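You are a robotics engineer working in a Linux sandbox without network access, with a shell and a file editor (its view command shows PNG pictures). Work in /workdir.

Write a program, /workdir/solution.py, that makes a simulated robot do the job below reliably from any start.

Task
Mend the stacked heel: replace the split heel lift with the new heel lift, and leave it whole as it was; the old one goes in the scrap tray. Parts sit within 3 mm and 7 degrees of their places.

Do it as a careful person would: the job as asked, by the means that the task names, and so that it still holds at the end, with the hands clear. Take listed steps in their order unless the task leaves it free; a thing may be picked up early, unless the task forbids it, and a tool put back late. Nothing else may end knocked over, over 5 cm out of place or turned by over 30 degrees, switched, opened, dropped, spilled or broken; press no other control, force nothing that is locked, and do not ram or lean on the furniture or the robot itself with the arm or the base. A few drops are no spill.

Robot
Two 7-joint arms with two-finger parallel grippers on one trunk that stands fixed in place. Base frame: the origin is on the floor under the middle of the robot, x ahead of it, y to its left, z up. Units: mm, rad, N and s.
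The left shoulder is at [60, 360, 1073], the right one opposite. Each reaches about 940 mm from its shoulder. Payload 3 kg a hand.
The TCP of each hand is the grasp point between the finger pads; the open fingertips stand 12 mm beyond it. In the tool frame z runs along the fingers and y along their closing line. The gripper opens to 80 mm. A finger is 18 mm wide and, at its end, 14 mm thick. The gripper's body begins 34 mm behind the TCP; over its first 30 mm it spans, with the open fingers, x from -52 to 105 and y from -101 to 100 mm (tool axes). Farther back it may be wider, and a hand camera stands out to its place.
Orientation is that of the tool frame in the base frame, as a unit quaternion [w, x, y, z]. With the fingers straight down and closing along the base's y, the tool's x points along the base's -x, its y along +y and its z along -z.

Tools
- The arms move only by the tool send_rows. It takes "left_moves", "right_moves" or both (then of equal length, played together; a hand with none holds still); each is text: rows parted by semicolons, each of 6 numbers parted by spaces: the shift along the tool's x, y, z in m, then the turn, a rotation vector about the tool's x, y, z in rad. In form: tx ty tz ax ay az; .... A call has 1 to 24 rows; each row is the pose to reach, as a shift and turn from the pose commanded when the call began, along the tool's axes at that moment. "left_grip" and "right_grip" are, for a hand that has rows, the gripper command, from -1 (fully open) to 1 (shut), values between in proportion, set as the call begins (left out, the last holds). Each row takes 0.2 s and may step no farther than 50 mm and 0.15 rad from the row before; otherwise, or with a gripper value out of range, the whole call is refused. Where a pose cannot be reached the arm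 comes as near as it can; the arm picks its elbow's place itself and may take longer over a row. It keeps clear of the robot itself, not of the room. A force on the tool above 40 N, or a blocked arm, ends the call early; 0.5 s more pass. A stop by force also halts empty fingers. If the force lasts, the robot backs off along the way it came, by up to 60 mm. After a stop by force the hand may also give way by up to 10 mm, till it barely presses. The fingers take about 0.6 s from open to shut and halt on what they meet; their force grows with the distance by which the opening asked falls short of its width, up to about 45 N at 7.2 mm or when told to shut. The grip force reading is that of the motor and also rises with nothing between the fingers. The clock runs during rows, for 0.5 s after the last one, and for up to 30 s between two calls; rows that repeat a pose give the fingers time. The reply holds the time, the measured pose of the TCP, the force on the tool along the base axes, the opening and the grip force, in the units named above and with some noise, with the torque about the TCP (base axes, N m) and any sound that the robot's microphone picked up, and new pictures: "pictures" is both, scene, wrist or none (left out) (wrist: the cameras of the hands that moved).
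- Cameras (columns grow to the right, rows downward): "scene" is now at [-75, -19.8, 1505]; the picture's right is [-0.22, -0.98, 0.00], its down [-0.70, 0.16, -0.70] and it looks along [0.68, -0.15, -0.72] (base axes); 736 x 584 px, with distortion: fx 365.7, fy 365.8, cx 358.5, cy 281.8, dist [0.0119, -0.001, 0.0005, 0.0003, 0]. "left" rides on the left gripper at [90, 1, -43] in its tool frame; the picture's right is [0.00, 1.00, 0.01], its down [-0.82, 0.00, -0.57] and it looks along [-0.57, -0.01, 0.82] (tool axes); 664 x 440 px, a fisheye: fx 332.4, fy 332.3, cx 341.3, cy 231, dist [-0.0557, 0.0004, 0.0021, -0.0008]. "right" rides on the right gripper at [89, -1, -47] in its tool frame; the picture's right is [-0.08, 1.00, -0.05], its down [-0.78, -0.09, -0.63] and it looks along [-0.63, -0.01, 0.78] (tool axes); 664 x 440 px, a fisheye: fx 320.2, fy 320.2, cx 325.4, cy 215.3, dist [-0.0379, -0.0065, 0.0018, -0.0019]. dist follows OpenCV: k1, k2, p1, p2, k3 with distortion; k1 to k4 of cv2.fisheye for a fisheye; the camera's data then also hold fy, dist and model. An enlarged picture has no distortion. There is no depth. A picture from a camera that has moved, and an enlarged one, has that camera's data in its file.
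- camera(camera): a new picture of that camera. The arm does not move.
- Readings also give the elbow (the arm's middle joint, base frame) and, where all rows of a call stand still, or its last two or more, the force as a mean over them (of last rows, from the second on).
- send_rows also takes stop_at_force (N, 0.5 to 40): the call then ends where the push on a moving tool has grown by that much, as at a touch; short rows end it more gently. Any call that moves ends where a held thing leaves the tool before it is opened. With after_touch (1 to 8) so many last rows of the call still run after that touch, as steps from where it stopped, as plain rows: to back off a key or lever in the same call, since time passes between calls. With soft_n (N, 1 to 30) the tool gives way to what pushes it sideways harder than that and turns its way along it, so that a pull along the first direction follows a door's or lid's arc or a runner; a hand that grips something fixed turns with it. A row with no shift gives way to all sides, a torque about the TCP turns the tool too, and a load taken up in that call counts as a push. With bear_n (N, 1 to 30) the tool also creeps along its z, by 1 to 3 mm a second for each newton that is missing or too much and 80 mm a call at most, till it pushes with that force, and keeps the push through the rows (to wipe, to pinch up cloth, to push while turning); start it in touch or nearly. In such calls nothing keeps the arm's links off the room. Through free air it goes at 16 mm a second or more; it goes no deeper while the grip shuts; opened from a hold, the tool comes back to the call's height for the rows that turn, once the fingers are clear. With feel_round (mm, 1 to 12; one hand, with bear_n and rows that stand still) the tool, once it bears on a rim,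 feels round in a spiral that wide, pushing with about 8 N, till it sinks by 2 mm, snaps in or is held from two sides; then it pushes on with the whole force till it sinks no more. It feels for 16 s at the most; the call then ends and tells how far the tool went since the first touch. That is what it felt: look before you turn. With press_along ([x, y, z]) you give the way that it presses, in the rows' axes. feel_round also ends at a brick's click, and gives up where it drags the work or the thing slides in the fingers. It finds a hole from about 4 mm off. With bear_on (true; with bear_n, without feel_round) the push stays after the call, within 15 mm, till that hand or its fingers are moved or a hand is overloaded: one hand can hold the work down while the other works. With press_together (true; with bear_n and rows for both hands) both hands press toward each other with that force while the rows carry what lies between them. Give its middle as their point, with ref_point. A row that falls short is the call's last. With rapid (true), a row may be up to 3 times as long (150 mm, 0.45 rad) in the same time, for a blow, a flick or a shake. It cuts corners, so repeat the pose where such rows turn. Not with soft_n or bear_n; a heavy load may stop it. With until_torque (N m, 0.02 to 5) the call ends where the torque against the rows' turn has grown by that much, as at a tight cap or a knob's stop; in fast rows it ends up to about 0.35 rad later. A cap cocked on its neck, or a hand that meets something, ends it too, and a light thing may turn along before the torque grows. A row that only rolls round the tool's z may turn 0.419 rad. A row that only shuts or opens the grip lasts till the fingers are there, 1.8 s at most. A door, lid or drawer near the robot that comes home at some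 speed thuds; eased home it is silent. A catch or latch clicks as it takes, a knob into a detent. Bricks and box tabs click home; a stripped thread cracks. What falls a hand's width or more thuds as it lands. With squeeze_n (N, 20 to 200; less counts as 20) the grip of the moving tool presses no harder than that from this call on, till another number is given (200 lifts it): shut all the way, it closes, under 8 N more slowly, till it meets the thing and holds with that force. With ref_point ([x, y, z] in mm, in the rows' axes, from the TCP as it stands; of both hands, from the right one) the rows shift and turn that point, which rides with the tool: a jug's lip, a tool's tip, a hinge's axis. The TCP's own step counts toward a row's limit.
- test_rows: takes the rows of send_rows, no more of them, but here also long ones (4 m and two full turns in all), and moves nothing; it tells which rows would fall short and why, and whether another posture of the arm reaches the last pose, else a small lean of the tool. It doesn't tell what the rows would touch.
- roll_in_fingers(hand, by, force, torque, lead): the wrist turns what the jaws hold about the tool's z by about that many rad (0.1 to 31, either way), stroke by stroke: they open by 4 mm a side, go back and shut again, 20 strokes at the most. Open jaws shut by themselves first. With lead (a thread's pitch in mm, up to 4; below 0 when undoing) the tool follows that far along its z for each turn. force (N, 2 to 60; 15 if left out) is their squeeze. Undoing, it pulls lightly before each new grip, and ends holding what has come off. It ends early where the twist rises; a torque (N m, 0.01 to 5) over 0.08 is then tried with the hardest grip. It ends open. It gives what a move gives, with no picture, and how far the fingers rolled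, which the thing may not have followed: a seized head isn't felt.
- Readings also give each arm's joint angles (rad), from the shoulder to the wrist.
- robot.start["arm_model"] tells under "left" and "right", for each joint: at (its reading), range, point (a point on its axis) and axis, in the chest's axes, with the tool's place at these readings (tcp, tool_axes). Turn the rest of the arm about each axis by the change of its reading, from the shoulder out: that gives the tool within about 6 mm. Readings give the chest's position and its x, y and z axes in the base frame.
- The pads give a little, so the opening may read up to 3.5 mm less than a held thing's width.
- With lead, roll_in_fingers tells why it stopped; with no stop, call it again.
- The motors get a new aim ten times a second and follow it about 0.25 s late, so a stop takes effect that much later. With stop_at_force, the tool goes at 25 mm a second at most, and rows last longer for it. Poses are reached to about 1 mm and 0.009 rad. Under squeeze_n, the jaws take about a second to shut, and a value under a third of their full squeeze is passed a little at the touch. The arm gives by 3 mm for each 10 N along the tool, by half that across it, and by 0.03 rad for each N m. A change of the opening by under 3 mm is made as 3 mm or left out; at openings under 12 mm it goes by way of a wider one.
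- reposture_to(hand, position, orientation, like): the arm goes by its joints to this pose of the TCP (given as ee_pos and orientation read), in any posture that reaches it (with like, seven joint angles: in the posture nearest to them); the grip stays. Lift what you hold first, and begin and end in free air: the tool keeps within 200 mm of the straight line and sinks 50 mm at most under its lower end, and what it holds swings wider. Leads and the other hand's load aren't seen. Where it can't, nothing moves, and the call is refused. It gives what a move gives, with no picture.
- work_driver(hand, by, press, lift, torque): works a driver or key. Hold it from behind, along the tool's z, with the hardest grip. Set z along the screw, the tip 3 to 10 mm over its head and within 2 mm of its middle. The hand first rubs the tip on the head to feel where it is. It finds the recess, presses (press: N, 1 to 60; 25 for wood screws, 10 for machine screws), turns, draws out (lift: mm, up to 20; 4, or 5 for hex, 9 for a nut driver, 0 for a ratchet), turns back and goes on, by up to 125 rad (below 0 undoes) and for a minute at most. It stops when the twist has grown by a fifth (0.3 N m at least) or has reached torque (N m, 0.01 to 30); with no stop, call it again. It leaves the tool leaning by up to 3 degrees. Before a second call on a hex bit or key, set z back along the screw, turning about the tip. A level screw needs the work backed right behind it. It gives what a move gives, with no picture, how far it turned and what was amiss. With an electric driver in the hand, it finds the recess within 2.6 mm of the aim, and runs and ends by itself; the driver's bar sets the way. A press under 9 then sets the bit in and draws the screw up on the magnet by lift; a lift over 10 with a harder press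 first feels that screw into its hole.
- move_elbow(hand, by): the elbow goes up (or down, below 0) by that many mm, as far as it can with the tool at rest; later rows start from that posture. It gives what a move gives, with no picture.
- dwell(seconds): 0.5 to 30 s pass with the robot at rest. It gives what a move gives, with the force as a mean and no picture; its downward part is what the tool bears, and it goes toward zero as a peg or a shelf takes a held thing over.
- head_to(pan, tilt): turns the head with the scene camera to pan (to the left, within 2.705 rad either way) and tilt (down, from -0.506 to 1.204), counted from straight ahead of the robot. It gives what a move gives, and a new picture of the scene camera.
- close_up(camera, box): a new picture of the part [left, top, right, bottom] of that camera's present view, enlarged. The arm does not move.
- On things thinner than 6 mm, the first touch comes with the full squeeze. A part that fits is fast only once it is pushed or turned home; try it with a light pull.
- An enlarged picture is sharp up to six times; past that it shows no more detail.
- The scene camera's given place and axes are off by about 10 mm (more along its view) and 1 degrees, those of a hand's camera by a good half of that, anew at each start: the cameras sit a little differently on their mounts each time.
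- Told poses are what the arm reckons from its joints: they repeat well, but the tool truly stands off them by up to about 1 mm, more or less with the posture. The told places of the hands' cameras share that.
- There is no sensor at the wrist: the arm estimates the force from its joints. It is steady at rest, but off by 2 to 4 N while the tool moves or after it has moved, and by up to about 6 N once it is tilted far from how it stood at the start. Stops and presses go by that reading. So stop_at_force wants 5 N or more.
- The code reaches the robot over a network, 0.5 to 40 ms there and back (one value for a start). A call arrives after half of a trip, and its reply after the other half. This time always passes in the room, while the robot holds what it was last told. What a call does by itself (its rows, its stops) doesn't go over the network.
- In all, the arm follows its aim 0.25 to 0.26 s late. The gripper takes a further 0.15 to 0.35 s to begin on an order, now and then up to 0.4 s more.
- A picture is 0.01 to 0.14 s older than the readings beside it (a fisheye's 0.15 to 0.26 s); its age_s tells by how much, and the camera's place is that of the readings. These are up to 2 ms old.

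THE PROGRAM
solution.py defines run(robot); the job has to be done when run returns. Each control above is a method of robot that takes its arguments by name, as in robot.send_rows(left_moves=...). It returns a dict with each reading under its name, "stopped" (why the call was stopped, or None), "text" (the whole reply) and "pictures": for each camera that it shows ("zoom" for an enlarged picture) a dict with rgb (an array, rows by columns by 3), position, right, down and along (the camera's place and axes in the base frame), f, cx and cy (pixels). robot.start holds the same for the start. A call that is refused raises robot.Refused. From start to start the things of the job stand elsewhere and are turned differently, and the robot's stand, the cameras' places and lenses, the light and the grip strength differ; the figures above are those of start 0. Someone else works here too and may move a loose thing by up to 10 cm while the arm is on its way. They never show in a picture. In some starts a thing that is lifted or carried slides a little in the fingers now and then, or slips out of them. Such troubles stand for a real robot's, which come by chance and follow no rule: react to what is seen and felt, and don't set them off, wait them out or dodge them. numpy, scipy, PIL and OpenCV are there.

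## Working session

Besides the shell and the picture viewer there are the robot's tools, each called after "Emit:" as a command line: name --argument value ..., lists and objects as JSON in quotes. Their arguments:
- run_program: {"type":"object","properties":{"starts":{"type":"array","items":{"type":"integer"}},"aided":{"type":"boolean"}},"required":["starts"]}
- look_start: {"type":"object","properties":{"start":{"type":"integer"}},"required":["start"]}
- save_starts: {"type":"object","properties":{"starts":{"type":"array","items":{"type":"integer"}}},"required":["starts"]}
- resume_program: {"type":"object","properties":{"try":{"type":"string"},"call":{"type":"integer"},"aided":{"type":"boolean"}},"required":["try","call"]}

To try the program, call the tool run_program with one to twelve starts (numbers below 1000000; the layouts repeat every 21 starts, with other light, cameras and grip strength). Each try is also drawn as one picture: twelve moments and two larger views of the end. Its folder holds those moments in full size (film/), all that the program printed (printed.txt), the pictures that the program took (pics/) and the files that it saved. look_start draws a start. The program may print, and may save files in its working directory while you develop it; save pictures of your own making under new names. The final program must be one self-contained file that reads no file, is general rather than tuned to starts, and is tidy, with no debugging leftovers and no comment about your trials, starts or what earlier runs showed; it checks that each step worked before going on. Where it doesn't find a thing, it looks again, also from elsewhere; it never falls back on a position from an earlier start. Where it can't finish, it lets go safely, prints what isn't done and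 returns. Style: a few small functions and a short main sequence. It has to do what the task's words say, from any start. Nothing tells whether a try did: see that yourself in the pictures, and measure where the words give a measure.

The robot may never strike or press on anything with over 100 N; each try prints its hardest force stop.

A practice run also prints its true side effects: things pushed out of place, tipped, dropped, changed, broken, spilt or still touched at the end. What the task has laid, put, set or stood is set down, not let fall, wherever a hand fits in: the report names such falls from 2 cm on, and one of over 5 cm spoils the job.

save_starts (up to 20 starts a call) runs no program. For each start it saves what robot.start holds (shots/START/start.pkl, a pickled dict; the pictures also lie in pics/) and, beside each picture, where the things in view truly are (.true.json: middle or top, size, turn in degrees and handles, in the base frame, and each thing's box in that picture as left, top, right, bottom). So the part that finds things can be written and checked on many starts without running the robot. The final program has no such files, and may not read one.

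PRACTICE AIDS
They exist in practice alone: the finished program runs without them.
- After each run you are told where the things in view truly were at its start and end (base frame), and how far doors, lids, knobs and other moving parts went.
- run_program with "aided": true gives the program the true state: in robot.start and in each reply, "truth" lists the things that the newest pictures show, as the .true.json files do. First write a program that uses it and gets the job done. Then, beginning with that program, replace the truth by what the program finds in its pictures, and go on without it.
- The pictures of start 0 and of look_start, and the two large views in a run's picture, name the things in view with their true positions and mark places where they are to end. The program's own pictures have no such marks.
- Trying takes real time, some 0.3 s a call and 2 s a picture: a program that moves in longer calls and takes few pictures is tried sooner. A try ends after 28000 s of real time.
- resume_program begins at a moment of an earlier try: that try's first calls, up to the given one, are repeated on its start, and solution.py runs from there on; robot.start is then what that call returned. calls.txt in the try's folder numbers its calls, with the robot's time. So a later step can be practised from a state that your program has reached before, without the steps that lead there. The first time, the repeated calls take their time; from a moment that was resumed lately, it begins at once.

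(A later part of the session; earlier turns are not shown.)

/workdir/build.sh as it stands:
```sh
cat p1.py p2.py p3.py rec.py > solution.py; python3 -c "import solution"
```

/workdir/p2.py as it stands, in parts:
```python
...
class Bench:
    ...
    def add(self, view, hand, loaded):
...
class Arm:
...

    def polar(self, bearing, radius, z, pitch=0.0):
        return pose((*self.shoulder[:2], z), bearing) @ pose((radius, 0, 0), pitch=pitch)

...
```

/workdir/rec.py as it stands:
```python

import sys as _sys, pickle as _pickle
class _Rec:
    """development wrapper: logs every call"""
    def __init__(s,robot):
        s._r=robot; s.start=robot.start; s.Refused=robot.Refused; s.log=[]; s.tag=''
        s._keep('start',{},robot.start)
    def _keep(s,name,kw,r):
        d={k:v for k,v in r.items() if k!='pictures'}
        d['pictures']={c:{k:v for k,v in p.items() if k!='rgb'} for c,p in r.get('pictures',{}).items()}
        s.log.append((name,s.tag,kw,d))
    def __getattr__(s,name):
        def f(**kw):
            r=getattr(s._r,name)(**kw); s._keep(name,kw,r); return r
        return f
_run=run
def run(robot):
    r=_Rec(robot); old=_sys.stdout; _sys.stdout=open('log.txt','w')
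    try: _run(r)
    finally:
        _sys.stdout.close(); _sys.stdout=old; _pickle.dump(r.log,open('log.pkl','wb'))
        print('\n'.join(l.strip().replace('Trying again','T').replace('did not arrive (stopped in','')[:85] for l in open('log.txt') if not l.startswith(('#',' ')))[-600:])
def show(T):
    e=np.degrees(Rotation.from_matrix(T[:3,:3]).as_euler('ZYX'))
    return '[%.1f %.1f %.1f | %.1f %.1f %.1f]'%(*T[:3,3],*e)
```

```bash
cd /workdir && cat p3.py
```

```text
# ---------------------------------------------------------------- the workshop

GOOD_FIT = 0.58
TRIES = 8


@dataclass
class Layer:
    name: str
    level: int
    place: np.ndarray | None = None
    warmth: float | None = None

    @cached_property
    def model(self):
        return layer_model(self.level)


class Shop:
    """The robot and what it knows of the work."""

    def __init__(self, robot):
        self.robot = robot
        self.right, self.left = self.arms = Arm(robot, "right"), Arm(robot, "left")
        self.heel = self.bench = self.tray = self.last_spot = None
        self.layers = []

    @property
    def clear_z(self):
        return self.heel[2, 3] + 60

    @property
    def holder(self):
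        return next((arm for arm in self.arms if arm.loaded), None)

    def other(self, arm):
        return self.left if arm is self.right else self.right

    def seat(self, level):
        return raised(self.heel, THICK * (level - TIP_LEVEL))

    def on_heel(self, place):
        return norm(place[:2, 3] - self.heel[:2, 3]) < 35 and place[2, 3] > self.seat(0)[2, 3] - THICK

    def stow(self, arm):
        home = arm.polar(-0.25 * arm.mid_turn, 380, arm.shoulder[2] + 30)
        if not close(arm.hand, home, 15, 0.1):
            arm.rise(home[2, 3] - 80)
            arm.move(home)

    def travel(self, arm, goal):
        """Up, across at a clear height, and down."""
        self.stow(self.other(arm))
        arm.rise(self.clear_z)
        arm.move(raised(goal, max(self.clear_z - goal[2, 3], 0)))
        if goal[2, 3] < self.clear_z:
            self.descend(arm, goal)

    def descend(self, arm, goal):
        """Go down with a feel for anything in the way, and remember where that was."""
        if not arm.go(goal, 10, stop_at_force=10):
            if self.bench and (arm.loaded or not arm.shut):
                self.bench.bumps.append(goal)
            raise Miss(f"the {arm.side} hand did not get down to its goal")

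    def recover(self, why):
        print(f"Trying again: {why}")
        for arm in self.arms:
            if arm.shut and not arm.loaded:
                self.last_spot = arm.hand[:3, 3]
                arm.jaws(80)
            if self.heel is not None and arm.hand[2, 3] < self.clear_z - 5:
                arm.go(raised(arm.hand, self.clear_z - arm.hand[2, 3]), 15)

    def persist(self, step, *args):
        for _ in range(2):
            try:
                return step(self, *args)
            except Miss as why:
                self.recover(why)
        return step(self, *args)


# ---------------------------------------------------------------- finding the heel

def stripe_spots(view, count):
    """Pixels that look like the heel's stripes: dark over light over red."""
    tone = cv2.blur(np.log(view.picture["rgb"] + DARK), (5, 1))
    light, red = tone.mean(2), tone[..., 0] - tone[..., 2]
    score = np.max([np.min([light - np.roll(light, k, 0), light - np.roll(light, 2 * k, 0),
                            1.5 * (np.roll(red, -k, 0) - np.roll(red, k, 0)),
                            3.0 * (np.roll(red, -k, 0) - np.roll(red, -2 * k, 0))], 0) for k in (2, 3, 4)], 0)
    peaks = zip(*np.nonzero(score == ndimage.maximum_filter(score, 25)))
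    return [peak[::-1] for peak in sorted(peaks, key=lambda p: -score[p])[:count]]


def spot_heel(shop):
    """The heel's rough pose, from the head camera."""
    arm, model = shop.right, layer_model(TIP_LEVEL)
    pan, tilt = shop.robot.start["head pan, tilt"]
    for turn in (0.0, -0.3, 0.4, -0.9):
        if turn:
            arm.move(arm.polar(turn, 420, arm.shoulder[2] + 80))
        view = View(shop.robot.head_to(pan=pan + turn, tilt=tilt)["pictures"]["scene"])
        for pixel in stripe_spots(view, 10):
            ray = view.camera[:3, 3] + np.outer(np.geomspace(600, 1600, 25), view.ray(pixel)) + 1.5 * THICK * UP
            centres = [p for p in ray if norm(p - arm.shoulder) < 950 and p[2] < arm.shoulder[2]]
            if centres:
                zoom = View(enlarge(shop.robot, "scene", view, pixel, 0.09 * view.picture["f"]))
                fit, place = fit_flat(zoom, model, centres, 50)
                print("# spot", pixel, round(fit, 2), show(place), support(zoom, stack_model(TIP_LEVEL), place))
                if fit > GOOD_FIT and support(zoom, stack_model(TIP_LEVEL), place) > GOOD_FIT:
                    return place
    raise Miss("the heel was not found")


def circle_round(shop, arm, model, place):
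    """Views of a level thing from several sides, and its pose as each of them has it."""
    views, places = [], []
    for turn, aside, height in ((0, 0, 70), (0, 70, 40), (1.3, 0, 30), (0, -70, 110), (0, 0, 0), (-0.8, 0, 70), (-1.4, 0, 0)):
        point = place[:3, 3]
        above = arm.polar(arm.bearing(point), min(arm.distance(point), 735), shop.clear_z + height)
        shop.travel(arm, above @ pose((0, aside, 0), turn))
        view = arm.look_at(point - THICK * UP, 58 if views else 85)
        depths = span(12, 6) if views else span(48, 8)
        fit, found = fit_flat(view, model, point + np.outer(depths, UP), 35 if views else 60)
        print("# circle", round(fit, 2), show(found))
        if fit > 0.5:
            place = found
            views.append(view)
            places.append(found)
    if len(views) < 5:
        raise Miss(f"the {arm.side} camera had too few good views to be calibrated")
    return views, places


def calibrate(arm, views, places, model, height):
    """Correct the arm's camera so that its views agree; one view may be left out as a misfit."""
    for odd in (None, *range(len(views))):
        kept = [k for k in range(len(views)) if k != odd]
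        fix, place, worst = fit_camera([views[k] for k in kept], [places[k] for k in kept], model, height)
        print("# calib", odd, untwist(fix).round(4), show(place), round(worst, 2))
        if worst < 2.5:
            arm.fix, arm.white, arm.calibrated = fix, arm.look().cast(), True
            return place
    raise Miss(f"the views of the {arm.side} camera do not agree")


def press_top(shop, force):
    """Press on the rubber tip with the fingertips; gives the height of its top."""
    arm = shop.right
    shop.travel(arm, raised(shop.heel, 45))
    arm.jaws(14)
    touched = arm.feel(raised(shop.heel, FINGERTIP - 35), force) > 2
    height = arm.hand[2, 3] - FINGERTIP
    arm.rise(shop.clear_z)
    arm.jaws(80)
    if not touched:
        raise Miss("the heel was not felt where it was seen")
    return height


def measure_heel(shop):
    """Find the heel, calibrate the right hand's camera on it and tell which lift is split."""
    arm, model = shop.right, stack_model(TIP_LEVEL)
    shop.stow(shop.left)
    shop.heel = spot_heel(shop)
    views, places = circle_round(shop, arm, model, shop.heel)
    shop.heel = calibrate(arm, views, places, model, np.median([place[2, 3] for place in places]))
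    shop.heel = calibrate(arm, views, places, model, press_top(shop, 8))
    sideways = sorted(zip(views, places), key=lambda seen: -abs(np.divide(*(inv(seen[1]) @ seen[0].camera)[1:3, 3])))
    marks = np.median([crack_marks(view, refine(view, model, place, range(6))) for view, place in sideways[:3]], 0)
    print("# marks", marks.round(2))
    if marks.max() < 0.08:
        raise Miss("no lift shows a split")
    return int(marks.argmax())


# ---------------------------------------------------------------- finding loose things

def overlook(shop, point, height=60.0):
    """A wide view of the bench round this point, from the side that the shoe hides least."""
    arm, away = shop.right, point - shop.bench.shoe.mean(0)
    point = point + 60 * away / norm(away)
    shop.travel(arm, arm.polar(arm.bearing(point), np.clip(arm.distance(point) - 50, 400, 660), shop.clear_z + height, 0.35))
    view = arm.look()
    shop.bench.add(view, arm.hand, arm.loaded)
    return view


def sweep(shop, radius):
    """Points on the bench along an arc through the arm's reach."""
    bearing = shop.right.bearing(shop.heel[:3, 3])
    return [shop.right.polar(bearing + turn, radius, shop.bench.height)[:3, 3] for turn in (-0.35, 0, 0.3, 0.62)]


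def search(shop, name, find, first):
    """Try `find` on views from over the first points, then from ever other places."""
    for point in (*first, *sweep(shop, 720), *sweep(shop, 540)):
        place = find(overlook(shop, point))
        if place is not None:
            return place
    raise Miss(f"the {name} was not found")


def tray_in(shop, view):
    """(score, pose) of the tray's rim, from the outline of what is blue in the view."""
    centre = np.r_[view.camera[:2, 3], shop.bench.height + TRAY[2]]
    plan, points = view.from_above(centre, 400, 1.5)
    blue = ndimage.binary_opening(view.warmth_at(points) < -0.09) & view.inside(view.project(points))
    mask = View({**plan.picture, "rgb": 255.0 * np.dstack([ndimage.binary_fill_holes(blue)] * 3)})
    for score, place in candidates(mask, tray_model(), centre, 320, 3, 2.5) if blue.any() else []:
        if np.mean(view.warmth_at(apply(place, grid(span(55, 5), span(45, 5), [0]))) < -0.09) > 0.55:
            print("# tray", round(score, 2), show(place))
            return score, refine(mask, tray_model(), place, (0, 1, 5))
    return 0.0, None


def locate_tray(shop, first):
    def find(view):
        score, place = tray_in(shop, view)
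        if score > 0.55 and (score < 0.9 or norm(place[:2, 3] - view.camera[:2, 3]) > 160):
            score, place = tray_in(shop, overlook(shop, place[:3, 3], 110))
        return place if score > 0.8 else None

    shop.tray = search(shop, "scrap tray", find, first)


def look_again(arm, layer, place):
    """The layer's exact pose if it lies about there, else None."""
    view = arm.look_at(place[:3, 3], 55)
    fit, found = fit_loose(view, layer.model, place)
    warmth = np.median(view.warmth_at(apply(upper_face(found), grid((-3, 3, 18), (-12, -8, 8, 12), [0]))))
    print("# again", layer.name, round(fit, 2), show(found), round(warmth, 2), layer.warmth and round(layer.warmth, 2))
    if fit < GOOD_FIT:
        return None
    if layer.warmth is None:
        layer.warmth = warmth
    return found if abs(warmth - layer.warmth) < 0.06 + 0.2 * abs(layer.warmth) else None


def likely_spots(shop, view, layer):
    """Poses at which the view seems to show the layer, on the bench or on the shoe: the likeliest first."""
    below = np.r_[view.camera[:2, 3], shop.bench.height + THICK + REST_HEIGHT / 2]
    found = candidates(view, layer.model, below, 350, 10)
    for depth in (-8, 10, 30):
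        found += candidates(view, layer.model, shop.bench.shoe.mean(0) - depth * UP, 120, 2)
    print("# cands", [round(float(s), 2) for s, _ in found])
    return [place for score, place in sorted(found, key=lambda c: -c[0]) if score > 0.48]


def layer_in(shop, view, layer):
    """Look for a layer in a wide view just taken, and check each likely spot in an enlarged one."""
    taken = np.array([shop.seat(0)] + [other.place for other in shop.layers if other.place is not None])[:, :3, 3]
    for spot in likely_spots(shop, view, layer)[:8]:
        if norm(taken - spot[:3, 3], axis=1).min() > 15:
            found = look_again(shop.right, layer, spot)
            if found is not None and norm(taken[:, :2] - found[:2, 3], axis=1).min() > 12:
                return found
    return None


def layer_on_heel(shop, layer):
    """The layer's pose if it is on its seat or perched on the pins."""
    shop.travel(shop.right, raised(shop.heel, 60))
    for guess in (shop.seat(layer.level), raised(shop.heel, THICK - PINS_BELOW_TOP)):
        found = look_again(shop.right, layer, guess)
        if found is not None and (close(found, guess, 2.8, 0.1) or upper_face(found)[2, 3] > shop.heel[2, 3] + 3):
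            return found
    return None


def locate(shop, layer):
    """Find a layer whose place is not known, beginning where it was lost."""
    if norm(shop.last_spot[:2] - shop.heel[:2, 3]) < 50:
        layer.place = layer_on_heel(shop, layer)
    if layer.place is None:
        layer.place = search(shop, layer.name, lambda view: layer_in(shop, view, layer), [shop.last_spot])


def look_in_hand(arm, layer):
    """Measure how the layer sits in the fingers now; `arm.grip` is the hand's pose in the layer's frame."""
    view = arm.look_at((arm.hand @ inv(arm.grip))[:3, 3], 52)
    hand = view.told @ inv(arm.mount)
    fit, found = best_fit(view, layer.model, [hand @ inv(arm.grip)], range(6))
    if fit < 0.85:
        slid = hand @ twist(grid(span(15, 1), [0], span(9, 1), [0], span(0.5, 0.05), [0])) @ inv(arm.grip)
        fit, found = best_fit(view, layer.model, [found, *best_places(view, layer.model, slid, 0.5, 6)], range(6))
    print("# in hand", layer.name, round(fit, 2), show(inv(found) @ hand), "was", show(arm.grip))
    if fit > GOOD_FIT:
        arm.grip = inv(found) @ hand
    return fit > GOOD_FIT


def survey(shop, new):
    """Map the bench and find the scrap tray and the new lift."""
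    shop.bench = Bench(shop.heel)
    views = [overlook(shop, point, 130) for point in sweep(shop, 690)]
    if not shop.bench.find_front():
        raise Miss("the bench's edge was not found")
    print("# front", shop.bench.front, shop.bench.depth(shop.heel[:3, 3]))
    trays = sorted((tray_in(shop, view) for view in views), key=lambda found: -found[0])
    locate_tray(shop, [place[:3, 3] for score, place in trays if score])
    lifts = [candidates(view, new.model, shop.bench.centre + (THICK + REST_HEIGHT) * UP, 480, 1)[0] for view in views]
    shop.last_spot = max(lifts, key=lambda found: found[0])[1][:3, 3]
    locate(shop, new)


# ---------------------------------------------------------------- choosing grips and spots

def grip_pose(level, quarter=0, pitch=0.0):
    """The hand's pose in a layer's frame, with the fingertips just short of the layer's underside."""
    x = BREAST - (59.0 - 2.0 * level) / 2 if quarter % 2 else 3.0
    return pose((x, 0, FINGERTIP * np.cos(pitch) + 9 * abs(np.sin(pitch)) - THICK + 1.0), quarter * np.pi / 2, pitch)


def fingertips(opening):
    return grid((-9, 9), (-opening / 2 - 14, -opening / 2, opening / 2, opening / 2 + 14), [-FINGERTIP])


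def cheapest(options, costs, failure):
    if min(costs, default=BLOCKED) >= BLOCKED:
        raise Miss(failure)
    print("# cost", round(min(costs), 1), "of", len(costs), failure)
    return options[np.argmin(costs)]


def choose_grip(shop, layer):
    """The arm and the plainest grip with which there is room to take the layer."""
    face, tips = upper_face(layer.place), fingertips(width(layer.level) + 14)
    if shop.on_heel(layer.place):
        return shop.right, inv(layer.place) @ face @ grip_pose(layer.level)
    options, costs = [], []
    floor = min(shop.bench.height, apply(layer.place, layer.model[:, 0])[:, 2].min())
    for arm, quarter, pitch in product(shop.arms, range(4), (0, -0.15, 0.15, -0.3, 0.3, 0.45, 0.6)):
        hand = face @ grip_pose(layer.level, quarter, pitch)
        short = max(floor + 0.5 - apply(hand, tips)[:, 2].min(), 0)
        hand = hand @ pose(short * UP)
        if arm.slack(hand) > 0 and arm.slack(raised(hand, shop.clear_z - hand[2, 3])) > 0 and short < 5.5:
            options.append((arm, inv(layer.place) @ hand))
            costs.append((0, 14, 6, 14)[quarter] + 30 * abs(pitch) + 20 * (arm is shop.left) + 8 * short
                         + shop.bench.crowding([hand])[0] + shop.bench.unseen(apply(hand, tips)))
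    return cheapest(options, costs, f"no hand can get at the {layer.name}")


def parking_spot(shop, arm):
    """A pose for the held layer on bare bench, where the right hand can later take it with the plain grip."""
    bench, plain = shop.bench, grip_pose(0)
    room, points = bench.room()[::6, ::6], bench.points[::6, ::6]
    for other in shop.layers:
        if other.place is not None:
            room = np.minimum(room, norm(points[..., :2] - other.place[:2, 3], axis=2) - 35)
    spots, costs = [], []
    for point, free in zip(points[room > 48], room[room > 48]):
        for turn in (-1.5, -0.75, 0.0, 0.75, 1.5, 2.3, 3.1):
            spot = pose(point + THICK * UP, shop.right.bearing(point) + turn)
            slack = min(shop.right.slack(spot @ plain), arm.slack(spot @ arm.grip))
            if slack > 15:
                spots.append(spot)
                costs.append(norm(point[:2] - arm.hand[:2, 3]) / 50 + abs(wrap(yaw_of(spot @ arm.grip) - yaw_of(arm.hand)))
                             + max(68 - free, 0) / 3 + max(90 - bench.depth(point), 0) / 10 + max(60 - slack, 0) / 20)
    if spots:
        costs = costs + bench.crowding(spots @ plain) + bench.crowding(spots @ arm.grip)
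    return cheapest(spots, costs, "there is no free spot on the bench")


def tray_pose(shop, arm, layer):
    """A hand pose that lays the held layer on the tray's floor, leaning only where it has to."""
    hands, costs = [], []
    body = np.concatenate([apply(inv(arm.grip), layer.model[:, 0]), fingertips(arm.opening + 8)])
    for yaw, pitch, x, y in grid(np.radians(np.arange(0, 360, 15)), (0, -0.15, -0.3, 0.3, 0.5), span(24, 8), span(16, 8)):
        hand = pose((x, y, 0), yaw, pitch)
        points = apply(hand, body)
        gap = (TRAY[:2] / 2 - 3 - np.abs(points[:, :2])).min()
        hand = raised(shop.tray @ hand, TRAY_FLOOR - TRAY[2] - points[:, 2].min())
        if gap > 3 and arm.slack(hand) > 0 and arm.slack(raised(hand, shop.clear_z - hand[2, 3])) > 0:
            hands.append(hand)
            costs.append(40 * abs(pitch) + 2 * max(12 - gap, 0) + abs(wrap(yaw_of(hand) - yaw_of(arm.hand))))
    return cheapest(hands, costs + shop.bench.crowding(hands) if hands else [], "the hand can't get into the tray")


# ---------------------------------------------------------------- handling layers

def confirm(arm, layer, place):
    """The layer's exact pose, provided that it still lies at this place."""
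    layer.place = look_again(arm, layer, place)
    if layer.place is None or not close(layer.place, place, 15, 0.15):
        raise Miss(f"the {layer.name} does not lie as expected")
    return layer.place


def pick(shop, layer):
    """Take the layer from its place; gives the arm that holds it."""
    arm, grip = choose_grip(shop, layer)
    print("# grip", arm.side, show(grip))
    place, shop.last_spot = layer.place, layer.place[:3, 3]
    if not arm.calibrated:
        place = calibrate(arm, *circle_round(shop, arm, layer.model, place), layer.model, place[2, 3])
    arm.jaws(width(layer.level) + 16)
    shop.travel(arm, raised(place @ grip, 60))
    place = confirm(arm, layer, place)
    shop.descend(arm, place @ grip @ pose(15 * UP))
    place = confirm(arm, layer, place)
    if close(place, shop.seat(layer.level), 2, 0.05):
        shop.heel = shop.heel @ twist(untwist(inv(shop.seat(layer.level)) @ place) * (0.4, 0.4, 0, 0, 0, 0.4))
    if arm.feel(place @ grip, 8) > 4:
        shop.bench.bumps.append(place @ grip)
        raise Miss(f"a finger met something beside the {layer.name}")
    arm.jaws(0, 0.7 if arm.reply["stopped"] else 0)
    arm.grip, layer.place = inv(place) @ arm.hand, None
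    if not arm.loaded or abs(arm.opening - width(layer.level)) > 6:
        arm.jaws(80)
        raise Miss(f"the fingers missed the {layer.name}")
    arm.move(raised(arm.hand, 15), 3)
    arm.move(raised(arm.hand, 35), 8)
    look_in_hand(arm, layer)
    return arm


def let_go(shop, arm, layer, opening):
    """Release the layer where it bears, back off, and see how it lies."""
    if not arm.loaded:
        raise Miss(f"the {layer.name} slipped out of the fingers")
    place = arm.hand @ inv(arm.grip)
    shop.last_spot = place[:3, 3]
    arm.jaws(opening, 1.5)
    arm.move(raised(arm.hand, 65), 15)
    layer.place = look_again(arm, layer, levelled(place))


def set_down(shop, arm, layer, hand, opening):
    """Lower the held layer until it bears, which has to be near this hand pose."""
    shop.descend(arm, raised(hand, 12))
    if arm.feel(raised(hand, -1), 8) > 8 and arm.loaded:
        shop.bench.bumps.append(hand)
        raise Miss(f"the {layer.name} met something before it was down")
    let_go(shop, arm, layer, opening)


def park(shop, arm, layer):
    """Set the held layer down on the bench."""
    spot = parking_spot(shop, arm)
    shop.travel(arm, raised(spot @ arm.grip, 130))
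    shop.bench.add(arm.look(), arm.hand, True)
    print("# room", shop.bench.room_at(spot[:3, 3]))
    if shop.bench.room_at(spot[:3, 3]) < 42:
        raise Miss("the spot on the bench is not free")
    look_in_hand(arm, layer)
    set_down(shop, arm, layer, spot @ arm.grip, arm.opening + 16)


def scrap(shop, arm, layer):
    """Lay the held layer in the tray, which is looked at again on the way down and afterwards."""
    hand = tray_pose(shop, arm, layer)
    shop.travel(arm, raised(hand, 130))
    score, seen = tray_in(shop, arm.look())
    if score < 0.6 or norm(seen[:2, 3] - shop.tray[:2, 3]) > 10:
        locate_tray(shop, [shop.tray[:3, 3]])
        hand = tray_pose(shop, arm, layer)
        shop.travel(arm, raised(hand, 130))
    grip = arm.grip
    look_in_hand(arm, layer)
    try:
        set_down(shop, arm, layer, raised(hand, arm.grip[2, 3] - grip[2, 3]), arm.opening + 8)
    finally:
        locate_tray(shop, [shop.tray[:3, 3]])


def thread(arm, entry, depth):
    """Feel the held layer on to the pins, which it meets at the hand pose `entry`, and slide it down them."""
    arm.move(raised(entry, 4), 3, stop_at_force=8)
    if arm.feel(raised(entry, -5), 10) > 3.5 and arm.loaded:
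        arm.send([arm.hand] * 2, bear_n=10, feel_round=3)
    for force in (10, 14, 18):
        left = arm.hand[2, 3] - entry[2, 3] + depth
        if arm.loaded and 1.8 < left < depth - 1:
            arm.feel(raised(arm.hand, -left - 0.7), force)
    if arm.loaded and entry[2, 3] - arm.hand[2, 3] < 2.5:
        raise Miss("the holes did not find the pins")


def stack(shop, arm, layer):
    """Put the held layer on the heel; one that sits awkwardly in the hand is set down to be taken anew."""
    def sits_well():
        return arm is shop.right and close(arm.grip, grip_pose(layer.level), 12, 0.36) and arm.slack(entry @ arm.grip) > 0

    entry = raised(shop.heel, THICK - PINS_BELOW_TOP)
    if sits_well():
        shop.travel(arm, raised(entry, 12) @ arm.grip)
    if not (sits_well() and look_in_hand(arm, layer) and sits_well()):
        return park(shop, arm, layer)
    thread(arm, entry @ arm.grip, entry[2, 3] - shop.seat(layer.level)[2, 3])
    return let_go(shop, arm, layer, arm.opening + 16)


def is_parked(shop, layer):
    return layer.place[2, 3] < shop.bench.height + 50


def is_scrapped(shop, layer):
    corners = apply(inv(shop.tray) @ layer.place, layer.model[:, 0])
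    return (np.abs(corners[:, :2]) < TRAY[:2] / 2 + 2).all() and corners[:, 2].max() < 2


def is_stacked(shop, layer):
    proud = 2.5 if layer.level == TIP_LEVEL else 0.0
    return close(layer.place, raised(shop.seat(layer.level), proud), 2.5 + proud, 0.1)


def bring(shop, layer, put, is_done):
    """Pick and put a layer until it is seen where it should be."""
    for _ in range(TRIES):
        try:
            if shop.holder is None and layer.place is None:
                locate(shop, layer)
            if shop.holder is None and is_done(shop, layer):
                return
            put(shop, shop.holder or pick(shop, layer), layer)
        except Miss as why:
            shop.recover(why)
    raise Miss(f"could not {put.__name__} the {layer.name}")


def press_home(shop):
    for force in (28, 32, 35):
        height = press_top(shop, force)
        print("# pressed", height - shop.heel[2, 3])
        if height < shop.heel[2, 3] + 0.45:
            return
    raise Miss("the rubber tip did not go home")


# ---------------------------------------------------------------- the job

def mend(shop):
    level = shop.persist(measure_heel)
    upper = [Layer("rubber tip" if k == TIP_LEVEL else f"lift {k + 1}", k, shop.seat(k)) for k in range(TIP_LEVEL, level, -1)]
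    split, new = Layer("split lift", level, shop.seat(level)), Layer("new lift", level)
    shop.layers = [*upper, split, new]
    shop.persist(survey, new)
    for layer in upper:
        bring(shop, layer, park, is_parked)
    bring(shop, split, scrap, is_scrapped)
    for layer in (new, *reversed(upper)):
        bring(shop, layer, stack, is_stacked)
    shop.persist(press_home)


def run(robot):
    shop = Shop(robot)
    try:
        mend(shop)
        print("The heel is mended.")
    except Miss as why:
        print(f"Not done: {why}")
    for arm in shop.arms:
        shop.stow(arm)
```

```bash
cd /workdir && python3 - <<'E'
s=open('p2.py').read()
s=s.replace('''    def polar(self, bearing''','''    def distance(self, point):
        return norm(point[:2] - self.shoulder[:2])

    def polar(self, bearing''')
open('p2.py','w').write(s)
E
sh build.sh; python3 -m pyflakes solution.py 2>&1 | head; python3 - <<'E'
import ast,builtins,re
src=open('/workdir/solution.py').read()
t=ast.parse(src)
defined=set(dir(builtins))
for n in ast.walk(t):
    if isinstance(n,(ast.FunctionDef,ast.ClassDef)): defined.add(n.name)
    if isinstance(n,ast.Name) and isinstance(n.ctx,ast.Store): defined.add(n.id)
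    if isinstance(n,ast.arg): defined.add(n.arg)
    if isinstance(n,ast.alias): defined.add((n.asname or n.name).split('.')[0])
    if isinstance(n,ast.ExceptHandler) and n.name: defined.add(n.name)
used={n.id for n in ast.walk(t) if isinstance(n,ast.Name) and isinstance(n.ctx,ast.Load)}
print('undefined',used-defined)
attrs_def={n.name for n in ast.walk(t) if isinstance(n,ast.FunctionDef)}|{n.attr for n in ast.walk(t) if isinstance(n,ast.Attribute) and isinstance(n.ctx,ast.Store)}
attrs={n.attr for n in ast.walk(t) if isinstance(n,ast.Attribute) and isinstance(n.ctx,ast.Load) and isinstance(n.value,(ast.Name,ast.Attribute)) and (getattr(n.value,'id',None) in('arm','shop','self','bench','layer','view') or getattr(n.value,'attr',None) in ('bench','right','left'))}
print('attrs',attrs-attrs_def)
print('unused',{n.name for n in ast.walk(t) if isinstance(n,ast.FunctionDef)}-used-{n.attr for n in ast.walk(t) if isinstance(n,ast.Attribute)})
E
```

```text
python3.13: No module named pyflakes
undefined set()
attrs {'REACH', 'name', 'STEP', 'level'}
unused {'__getattr__', '__init__'}
```

Emit:
run_program --starts '[3]' --aided true

```text
start 3: the program ran to its end; ended at 584 s after 289 calls; force stops 0; side effects: none; picture: runs/015_start3/film.png
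truly, at the start (base frame, mm): heel lift middle [737.0, -279.0, 826.0], turned -92.0 degrees; new heel lift middle [701.0, 50.0, 736.0], turned -172.0 degrees; heel lift middle [737.0, -281.0, 846.0], turned -92.0 degrees; heel lift middle [737.0, -282.0, 856.0], turned -92.0 degrees; rubber heel tip middle [737.0, -283.0, 867.0], turned -92.0 degrees; split heel lift middle [737.0, -280.0, 836.0], turned -92.0 degrees; heel scrap top [623.0, -607.0, 720.0], turned -76.0 degrees; lift rest middle [709.0, 65.0, 724.0], turned -113.0 degrees; scrap tray middle [623.0, -607.0, 729.0], turned -76.0 degrees; scooter battery middle [836.0, -180.0, 768.0], turned -58.0 degrees
truly, at the end (base frame, mm): heel lift middle [737.0, -279.0, 826.0], turned -92.0 degrees; new heel lift middle [737.0, -280.0, 836.0], turned -92.0 degrees; heel lift middle [737.0, -281.0, 846.0], turned -92.0 degrees; heel lift middle [737.0, -282.0, 856.0], turned -92.0 degrees; rubber heel tip middle [737.0, -283.0, 867.0], turned -94.0 degrees; split heel lift middle [623.0, -608.0, 725.0], turned 179.0 degrees; heel scrap top [623.0, -607.0, 720.0], turned -76.0 degrees
truly, parts that move: battery charger switch slides from 0 (shut) to 14 (open) mm: 0 at the start, 0 to 0 on the way, 0 at the end; cell charger lid turns from 0 (shut) to 105 (open) degrees: 96.7 at the start, 96.7 to 96.7 on the way, 96.7 at the end; bobble remover power slides from 0 (shut) to 14 (open) mm: -0 at the start, -0 to -0 on the way, -0 at the end
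T: the right hand  row 8 (right hand): the held thing left the tool; the commanded po
T: the lift 3 met something before it was down
T: the right hand did not arrive (out of reach)
T: the right hand did not arrive (out of reach)
Not done: the right hand did not arrive (out of reach)
```

```bash
cd /workdir && grep -n -B12 -A6 "Trying again" runs/015_start3/log.txt | cut -c1-230 | head -120; tail -30 runs/015_start3/log.txt | cut -c1-230
```

```text
186-#   fits [np.float64(0.85)]
187-# again lift 3 0.85 [607.6 -347.0 728.4 | 0.8 0.0 0.0] 0.31 0.33
188-# right 326.8 [610.6 -347.0 746.4 | 0.8 0.0 0.0] -> [610.5 -347.1 746.2 | 0.9 0.0 -0.2] [-0.5, -1.3, 0.9] 69.5 0.0  
189-#   fits [np.float64(0.85)]
190-# again lift 3 0.85 [607.3 -347.1 727.8 | 0.9 0.0 0.0] 0.29 0.33
191-# right 330.0 [610.3 -347.1 730.8 | 0.9 0.0 0.0] -> [610.5 -347.0 730.0 | 0.9 -0.0 0.3] [-0.5, -2.2, 1.6] 69.5 0.0  
192-# right 331.7 [610.5 -347.0 730.0 | 0.9 -0.0 0.3] -> [610.4 -347.1 730.8 | 0.9 -0.0 0.3] [0.3, -2.5, 1.4] 51.5 38.3  
193-# right 333.6 [610.4 -347.1 745.8 | 0.9 -0.0 0.3] -> [610.2 -346.9 745.8 | 0.9 -0.0 0.3] [0.4, -1.4, 0.0] 51.5 39.2  
194-# right 335.4 [610.2 -346.9 780.8 | 0.9 -0.0 0.3] -> [610.4 -347.3 780.9 | 0.9 -0.0 0.3] [0.9, -2.3, -1.6] 51.5 39.2  
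195-# in hand lift 3 0.87 [3.0 0.8 2.7 | 0.0 0.4 0.4] was [3.1 -0.0 3.0 | 0.0 -0.0 0.3]
196-# right 337.5 [610.4 -347.3 931.8 | 0.9 -0.0 0.3] -> [610.7 -346.3 932.0 | 0.9 -0.0 0.3] [0.5, 0.1, -0.4] 51.5 39.1  
197-# right 339.5 [737.4 -284.7 931.8 | -91.8 0.4 0.4] -> [684.4 -311.0 930.6 | -53.0 0.2 0.1] [-0.1, -2.1, -0.3] 24.8 0.0 stopped in row 8 (right hand): the held thing left the tool; the commanded pose is now the measured one 
198:Trying again: the right hand did not arrive (stopped in row 8 (right hand): the held thing left the tool; the commanded pose is now the measured one)
199-# right 341.8 [684.4 -311.0 930.6 | -53.0 0.2 0.1] -> [684.5 -311.1 930.7 | -53.0 0.1 0.1] [0.5, -2.1, -0.2] 80.0 0.1  
200-# right 344.7 [604.5 -280.9 991.8 | 8.3 20.1 0.0] -> [604.8 -280.2 992.6 | 8.5 20.2 0.0] [1.5, -0.3, -0.5] 80.0 0.1  
201-# cands [0.8, 0.79, 0.74, 0.53, 0.42, 0.42, 0.41, 0.39, 0.37, 0.37, 0.4, 0.37, 0.52, 0.37, 0.6, 0.37]
202-#   fits [np.float64(0.79)]
203-# again lift 3 0.79 [593.7 -296.7 728.2 | 105.8 0.0 0.0] 0.29 0.33
204-# cost 14.0 of 28 no hand can get at the lift 3
--
215-# right 364.2 [592.1 -300.1 731.1 | 15.9 -0.1 -0.0] -> [592.2 -300.1 731.0 | 15.9 -0.1 -0.0] [0.7, -2.0, -0.2] 53.5 39.0  
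216-# right 366.1 [592.2 -300.1 746.0 | 15.9 -0.1 -0.0] -> [591.3 -300.7 745.8 | 15.9 -0.1 -0.0] [0.1, -2.0, -1.6] 53.5 38.9  
217-# right 367.8 [591.3 -300.7 780.8 | 15.9 -0.1 -0.0] -> [591.4 -300.4 781.0 | 15.9 -0.0 -0.0] [1.2, -0.9, -2.4] 53.5 38.2  
218-# in hand lift 3 0.82 [0.0 -0.1 3.0 | -89.9 0.4 0.1] was [-1.7 -0.0 2.9 | -90.1 -0.1 -0.0]
219-# cost 9.7 of 270 there is no free spot on the bench
220-# right 370.7 [591.4 -300.4 931.8 | 15.9 -0.0 -0.0] -> [592.1 -300.7 932.1 | 15.9 -0.1 -0.0] [-0.2, -0.1, -1.5] 52.5 34.5  
221-# right 373.0 [652.1 -32.4 931.8 | 25.0 0.4 0.1] -> [652.0 -31.9 931.8 | 25.1 0.5 0.3] [1.0, -0.9, 0.1] 52.5 34.3  
222-# right 376.6 [652.1 -32.4 859.8 | 25.0 0.4 0.1] -> [652.3 -32.5 859.8 | 25.1 0.2 0.0] [-1.1, -0.7, 0.3] 52.5 34.7  
223-# room 58.14851674806504
224-# in hand lift 3 0.35 [-0.4 1.8 5.0 | -86.6 5.5 0.3] was [0.0 -0.1 3.0 | -89.9 0.4 0.1]
225-# right 383.1 [652.1 -32.4 741.8 | 25.0 0.4 0.1] -> [651.7 -32.9 741.9 | 25.1 0.2 0.0] [-0.9, -2.3, 1.1] 52.5 34.5  
226-# right 385.2 [652.1 -32.4 728.8 | 25.0 0.4 0.1] -> [653.0 -31.9 736.9 | 25.0 0.5 -0.0] [-1.0, -2.5, 0.2] 52.5 34.7 stopped in row 8 (right hand): the force on the tool changed by as much as was asked; the commanded pose now l
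227:Trying again: the lift 3 met something before it was down
228-# right 388.6 [653.0 -31.9 931.8 | 25.0 0.5 -0.0] -> [653.2 -33.1 932.0 | 25.0 0.8 0.3] [-0.6, -1.1, -1.2] 52.5 35.2  
229-# cost 6.4 of 258 there is no free spot on the bench
230-# right 392.0 [652.0 -47.4 931.8 | 115.5 0.4 0.1] -> [651.5 -47.3 931.6 | 115.2 0.6 0.1] [0.6, -1.2, 0.1] 52.5 34.5  
231-# right 395.6 [652.0 -47.4 859.8 | 115.5 0.4 0.1] -> [651.9 -47.2 859.8 | 115.5 0.4 0.0] [0.9, 0.9, -0.3] 52.5 34.9  
232-# room 60.0
233-# in hand lift 3 0.85 [1.6 0.2 5.9 | -90.4 0.3 -6.5] was [0.0 -0.1 3.0 | -89.9 0.4 0.1]
--
319-# right 538.1 [737.1 -282.3 876.1 | -91.2 1.5 0.7] -> [737.3 -282.3 882.1 | -91.1 1.5 0.8] [-3.2, -2.8, 10.2] 46.0 39.2  
320-# right 539.6 [737.3 -282.3 876.1 | -91.1 1.5 0.8] -> [737.5 -282.3 882.1 | -91.3 1.6 1.0] [-8.0, -3.3, 20.9] 46.0 39.2  
321-# right 541.0 [737.5 -282.3 883.6 | -91.3 1.6 1.0] -> [737.6 -282.4 871.3 | -91.3 1.6 1.0] [0.0, -0.7, -0.9] 62.0 0.0  
322-# right 542.7 [737.6 -282.4 936.3 | -91.3 1.6 1.0] -> [737.9 -282.1 936.8 | -91.3 1.6 1.0] [-0.9, 0.7, -0.3] 62.0 0.1  
323-#   fits [np.float64(0.95)]
324-# again rubber tip 0.95 [736.4 -281.7 874.9 | -93.3 0.0 0.0] -0.01 -0.01
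325-# right 543.8 [736.7 -281.7 931.8 | -91.8 0.0 0.0] -> [736.0 -281.9 931.4 | -91.8 -0.2 -0.3] [-0.4, -0.8, 0.9] 62.0 0.0  
326-# right 545.1 [736.7 -281.7 916.8 | -91.8 0.0 0.0] -> [737.3 -281.6 917.1 | -91.8 -0.2 0.2] [-1.7, -0.6, 0.5] 62.0 0.1  
327-# right 546.8 [737.3 -281.6 917.1 | -91.8 -0.2 0.2] -> [737.4 -281.6 917.1 | -91.8 -0.2 0.2] [-1.8, -0.6, 0.5] 13.5 0.1  
328-# right 550.6 [737.2 -281.6 893.3 | -91.8 -0.2 0.2] -> [736.7 -281.1 893.0 | -91.8 -0.2 0.2] [-0.2, -1.8, 1.5] 13.5 0.0  
329-# right 554.3 [736.9 -281.6 869.6 | -91.8 -0.1 0.1] -> [736.8 -282.1 883.5 | -91.6 0.2 0.2] [-11.4, -3.1, 25.4] 13.5 0.1  
330-# right 555.4 [736.8 -282.1 931.8 | -91.6 0.2 0.2] -> [736.7 -282.0 918.0 | -91.7 0.2 -0.1] [1.6, -0.6, -1.5] 13.5 0.0  
331:Trying again: the right hand did not arrive (out of reach)
332-# right 556.3 [736.7 -282.0 931.8 | -91.7 0.2 -0.1] -> [737.2 -282.2 931.4 | -91.7 0.2 -0.1] [0.0, -0.2, -1.7] 13.5 0.0  
333-# right 557.2 [736.7 -281.7 931.8 | -91.8 0.0 0.0] -> [736.4 -280.8 932.8 | -91.7 0.2 -0.1] [0.5, -0.5, -1.8] 13.5 0.0  
334-# right 558.6 [736.7 -281.7 916.8 | -91.8 0.0 0.0] -> [737.0 -281.9 916.2 | -92.1 -0.3 -0.2] [-0.3, -1.5, -0.4] 13.5 0.1  
335-# right 562.3 [736.9 -281.8 892.2 | -92.0 -0.2 -0.1] -> [737.6 -282.2 891.9 | -91.7 -0.2 -0.1] [-1.6, 0.0, 0.5] 13.5 0.1  
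336-# right 565.9 [736.8 -281.7 869.8 | -91.9 -0.1 -0.0] -> [736.5 -281.0 883.5 | -92.3 -0.1 0.2] [-11.1, -1.8, 24.0] 13.5 0.0  
337-# right 567.0 [736.5 -281.0 931.8 | -92.3 -0.1 0.2] -> [736.6 -281.4 918.5 | -92.3 -0.2 0.2] [0.4, 0.4, 0.1] 13.5 0.0  
338:Trying again: the right hand did not arrive (out of reach)
339-# right 567.9 [736.6 -281.4 931.8 | -92.3 -0.2 0.2] -> [736.5 -281.6 932.0 | -92.3 -0.2 0.2] [0.4, 0.2, -0.6] 13.5 0.1  
340-# right 568.8 [736.7 -281.7 931.8 | -91.8 0.0 0.0] -> [736.5 -281.5 932.0 | -91.7 0.3 0.2] [0.5, 0.5, 0.0] 13.5 0.1  
341-# right 570.1 [736.7 -281.7 916.8 | -91.8 0.0 0.0] -> [737.2 -282.0 916.8 | -91.8 -0.2 0.0] [-0.3, 0.2, -0.3] 13.5 0.2  
342-# right 573.9 [737.0 -281.9 893.1 | -91.8 -0.1 0.0] -> [737.2 -281.5 892.4 | -91.8 -0.2 0.0] [0.0, 0.3, -0.4] 13.5 0.1  
343-# right 577.6 [736.9 -281.8 869.5 | -91.8 -0.0 0.0] -> [736.4 -282.2 883.4 | -91.6 0.0 0.0] [-11.1, -1.6, 24.5] 13.8 0.5  
344-# right 578.7 [736.4 -282.2 931.8 | -91.6 0.0 0.0] -> [736.1 -282.2 918.1 | -91.6 -0.2 -0.3] [-0.1, -1.5, -1.5] 13.5 0.0  
# right 536.6 [737.0 -282.2 876.1 | -91.1 1.4 0.7] -> [737.1 -282.3 882.1 | -91.2 1.5 0.7] [0.8, -2.3, -0.3] 46.0 39.0 stopped in row 6 (right hand): the force on the tool changed by as much as was asked; the commanded pose now li
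# right 538.1 [737.1 -282.3 876.1 | -91.2 1.5 0.7] -> [737.3 -282.3 882.1 | -91.1 1.5 0.8] [-3.2, -2.8, 10.2] 46.0 39.2  
# right 539.6 [737.3 -282.3 876.1 | -91.1 1.5 0.8] -> [737.5 -282.3 882.1 | -91.3 1.6 1.0] [-8.0, -3.3, 20.9] 46.0 39.2  
# right 541.0 [737.5 -282.3 883.6 | -91.3 1.6 1.0] -> [737.6 -282.4 871.3 | -91.3 1.6 1.0] [0.0, -0.7, -0.9] 62.0 0.0  
# right 542.7 [737.6 -282.4 936.3 | -91.3 1.6 1.0] -> [737.9 -282.1 936.8 | -91.3 1.6 1.0] [-0.9, 0.7, -0.3] 62.0 0.1  
#   fits [np.float64(0.95)]
# again rubber tip 0.95 [736.4 -281.7 874.9 | -93.3 0.0 0.0] -0.01 -0.01
# right 543.8 [736.7 -281.7 931.8 | -91.8 0.0 0.0] -> [736.0 -281.9 931.4 | -91.8 -0.2 -0.3] [-0.4, -0.8, 0.9] 62.0 0.0  
# right 545.1 [736.7 -281.7 916.8 | -91.8 0.0 0.0] -> [737.3 -281.6 917.1 | -91.8 -0.2 0.2] [-1.7, -0.6, 0.5] 62.0 0.1  
# right 546.8 [737.3 -281.6 917.1 | -91.8 -0.2 0.2] -> [737.4 -281.6 917.1 | -91.8 -0.2 0.2] [-1.8, -0.6, 0.5] 13.5 0.1  
# right 550.6 [737.2 -281.6 893.3 | -91.8 -0.2 0.2] -> [736.7 -281.1 893.0 | -91.8 -0.2 0.2] [-0.2, -1.8, 1.5] 13.5 0.0  
# right 554.3 [736.9 -281.6 869.6 | -91.8 -0.1 0.1] -> [736.8 -282.1 883.5 | -91.6 0.2 0.2] [-11.4, -3.1, 25.4] 13.5 0.1  
# right 555.4 [736.8 -282.1 931.8 | -91.6 0.2 0.2] -> [736.7 -282.0 918.0 | -91.7 0.2 -0.1] [1.6, -0.6, -1.5] 13.5 0.0  
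Trying again: the right hand did not arrive (out of reach)
# right 556.3 [736.7 -282.0 931.8 | -91.7 0.2 -0.1] -> [737.2 -282.2 931.4 | -91.7 0.2 -0.1] [0.0, -0.2, -1.7] 13.5 0.0  
# right 557.2 [736.7 -281.7 931.8 | -91.8 0.0 0.0] -> [736.4 -280.8 932.8 | -91.7 0.2 -0.1] [0.5, -0.5, -1.8] 13.5 0.0  
# right 558.6 [736.7 -281.7 916.8 | -91.8 0.0 0.0] -> [737.0 -281.9 916.2 | -92.1 -0.3 -0.2] [-0.3, -1.5, -0.4] 13.5 0.1  
# right 562.3 [736.9 -281.8 892.2 | -92.0 -0.2 -0.1] -> [737.6 -282.2 891.9 | -91.7 -0.2 -0.1] [-1.6, 0.0, 0.5] 13.5 0.1  
# right 565.9 [736.8 -281.7 869.8 | -91.9 -0.1 -0.0] -> [736.5 -281.0 883.5 | -92.3 -0.1 0.2] [-11.1, -1.8, 24.0] 13.5 0.0  
# right 567.0 [736.5 -281.0 931.8 | -92.3 -0.1 0.2] -> [736.6 -281.4 918.5 | -92.3 -0.2 0.2] [0.4, 0.4, 0.1] 13.5 0.0  
Trying again: the right hand did not arrive (out of reach)
# right 567.9 [736.6 -281.4 931.8 | -92.3 -0.2 0.2] -> [736.5 -281.6 932.0 | -92.3 -0.2 0.2] [0.4, 0.2, -0.6] 13.5 0.1  
# right 568.8 [736.7 -281.7 931.8 | -91.8 0.0 0.0] -> [736.5 -281.5 932.0 | -91.7 0.3 0.2] [0.5, 0.5, 0.0] 13.5 0.1  
# right 570.1 [736.7 -281.7 916.8 | -91.8 0.0 0.0] -> [737.2 -282.0 916.8 | -91.8 -0.2 0.0] [-0.3, 0.2, -0.3] 13.5 0.2  
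# right 573.9 [737.0 -281.9 893.1 | -91.8 -0.1 0.0] -> [737.2 -281.5 892.4 | -91.8 -0.2 0.0] [0.0, 0.3, -0.4] 13.5 0.1  
# right 577.6 [736.9 -281.8 869.5 | -91.8 -0.0 0.0] -> [736.4 -282.2 883.4 | -91.6 0.0 0.0] [-11.1, -1.6, 24.5] 13.8 0.5  
# right 578.7 [736.4 -282.2 931.8 | -91.6 0.0 0.0] -> [736.1 -282.2 918.1 | -91.6 -0.2 -0.3] [-0.1, -1.5, -1.5] 13.5 0.0  
Not done: the right hand did not arrive (out of reach)
# right 580.4 [736.1 -282.2 1023.0 | -91.6 -0.2 -0.3] -> [735.8 -282.3 1023.0 | -91.6 -0.1 -0.2] [0.7, -0.3, -1.5] 13.5 0.1  
# right 583.5 [432.6 -434.2 1103.0 | -11.3 0.0 0.0] -> [432.4 -434.2 1102.6 | -11.3 -0.3 0.3] [0.5, -2.4, -0.2] 13.5 0.0  
```

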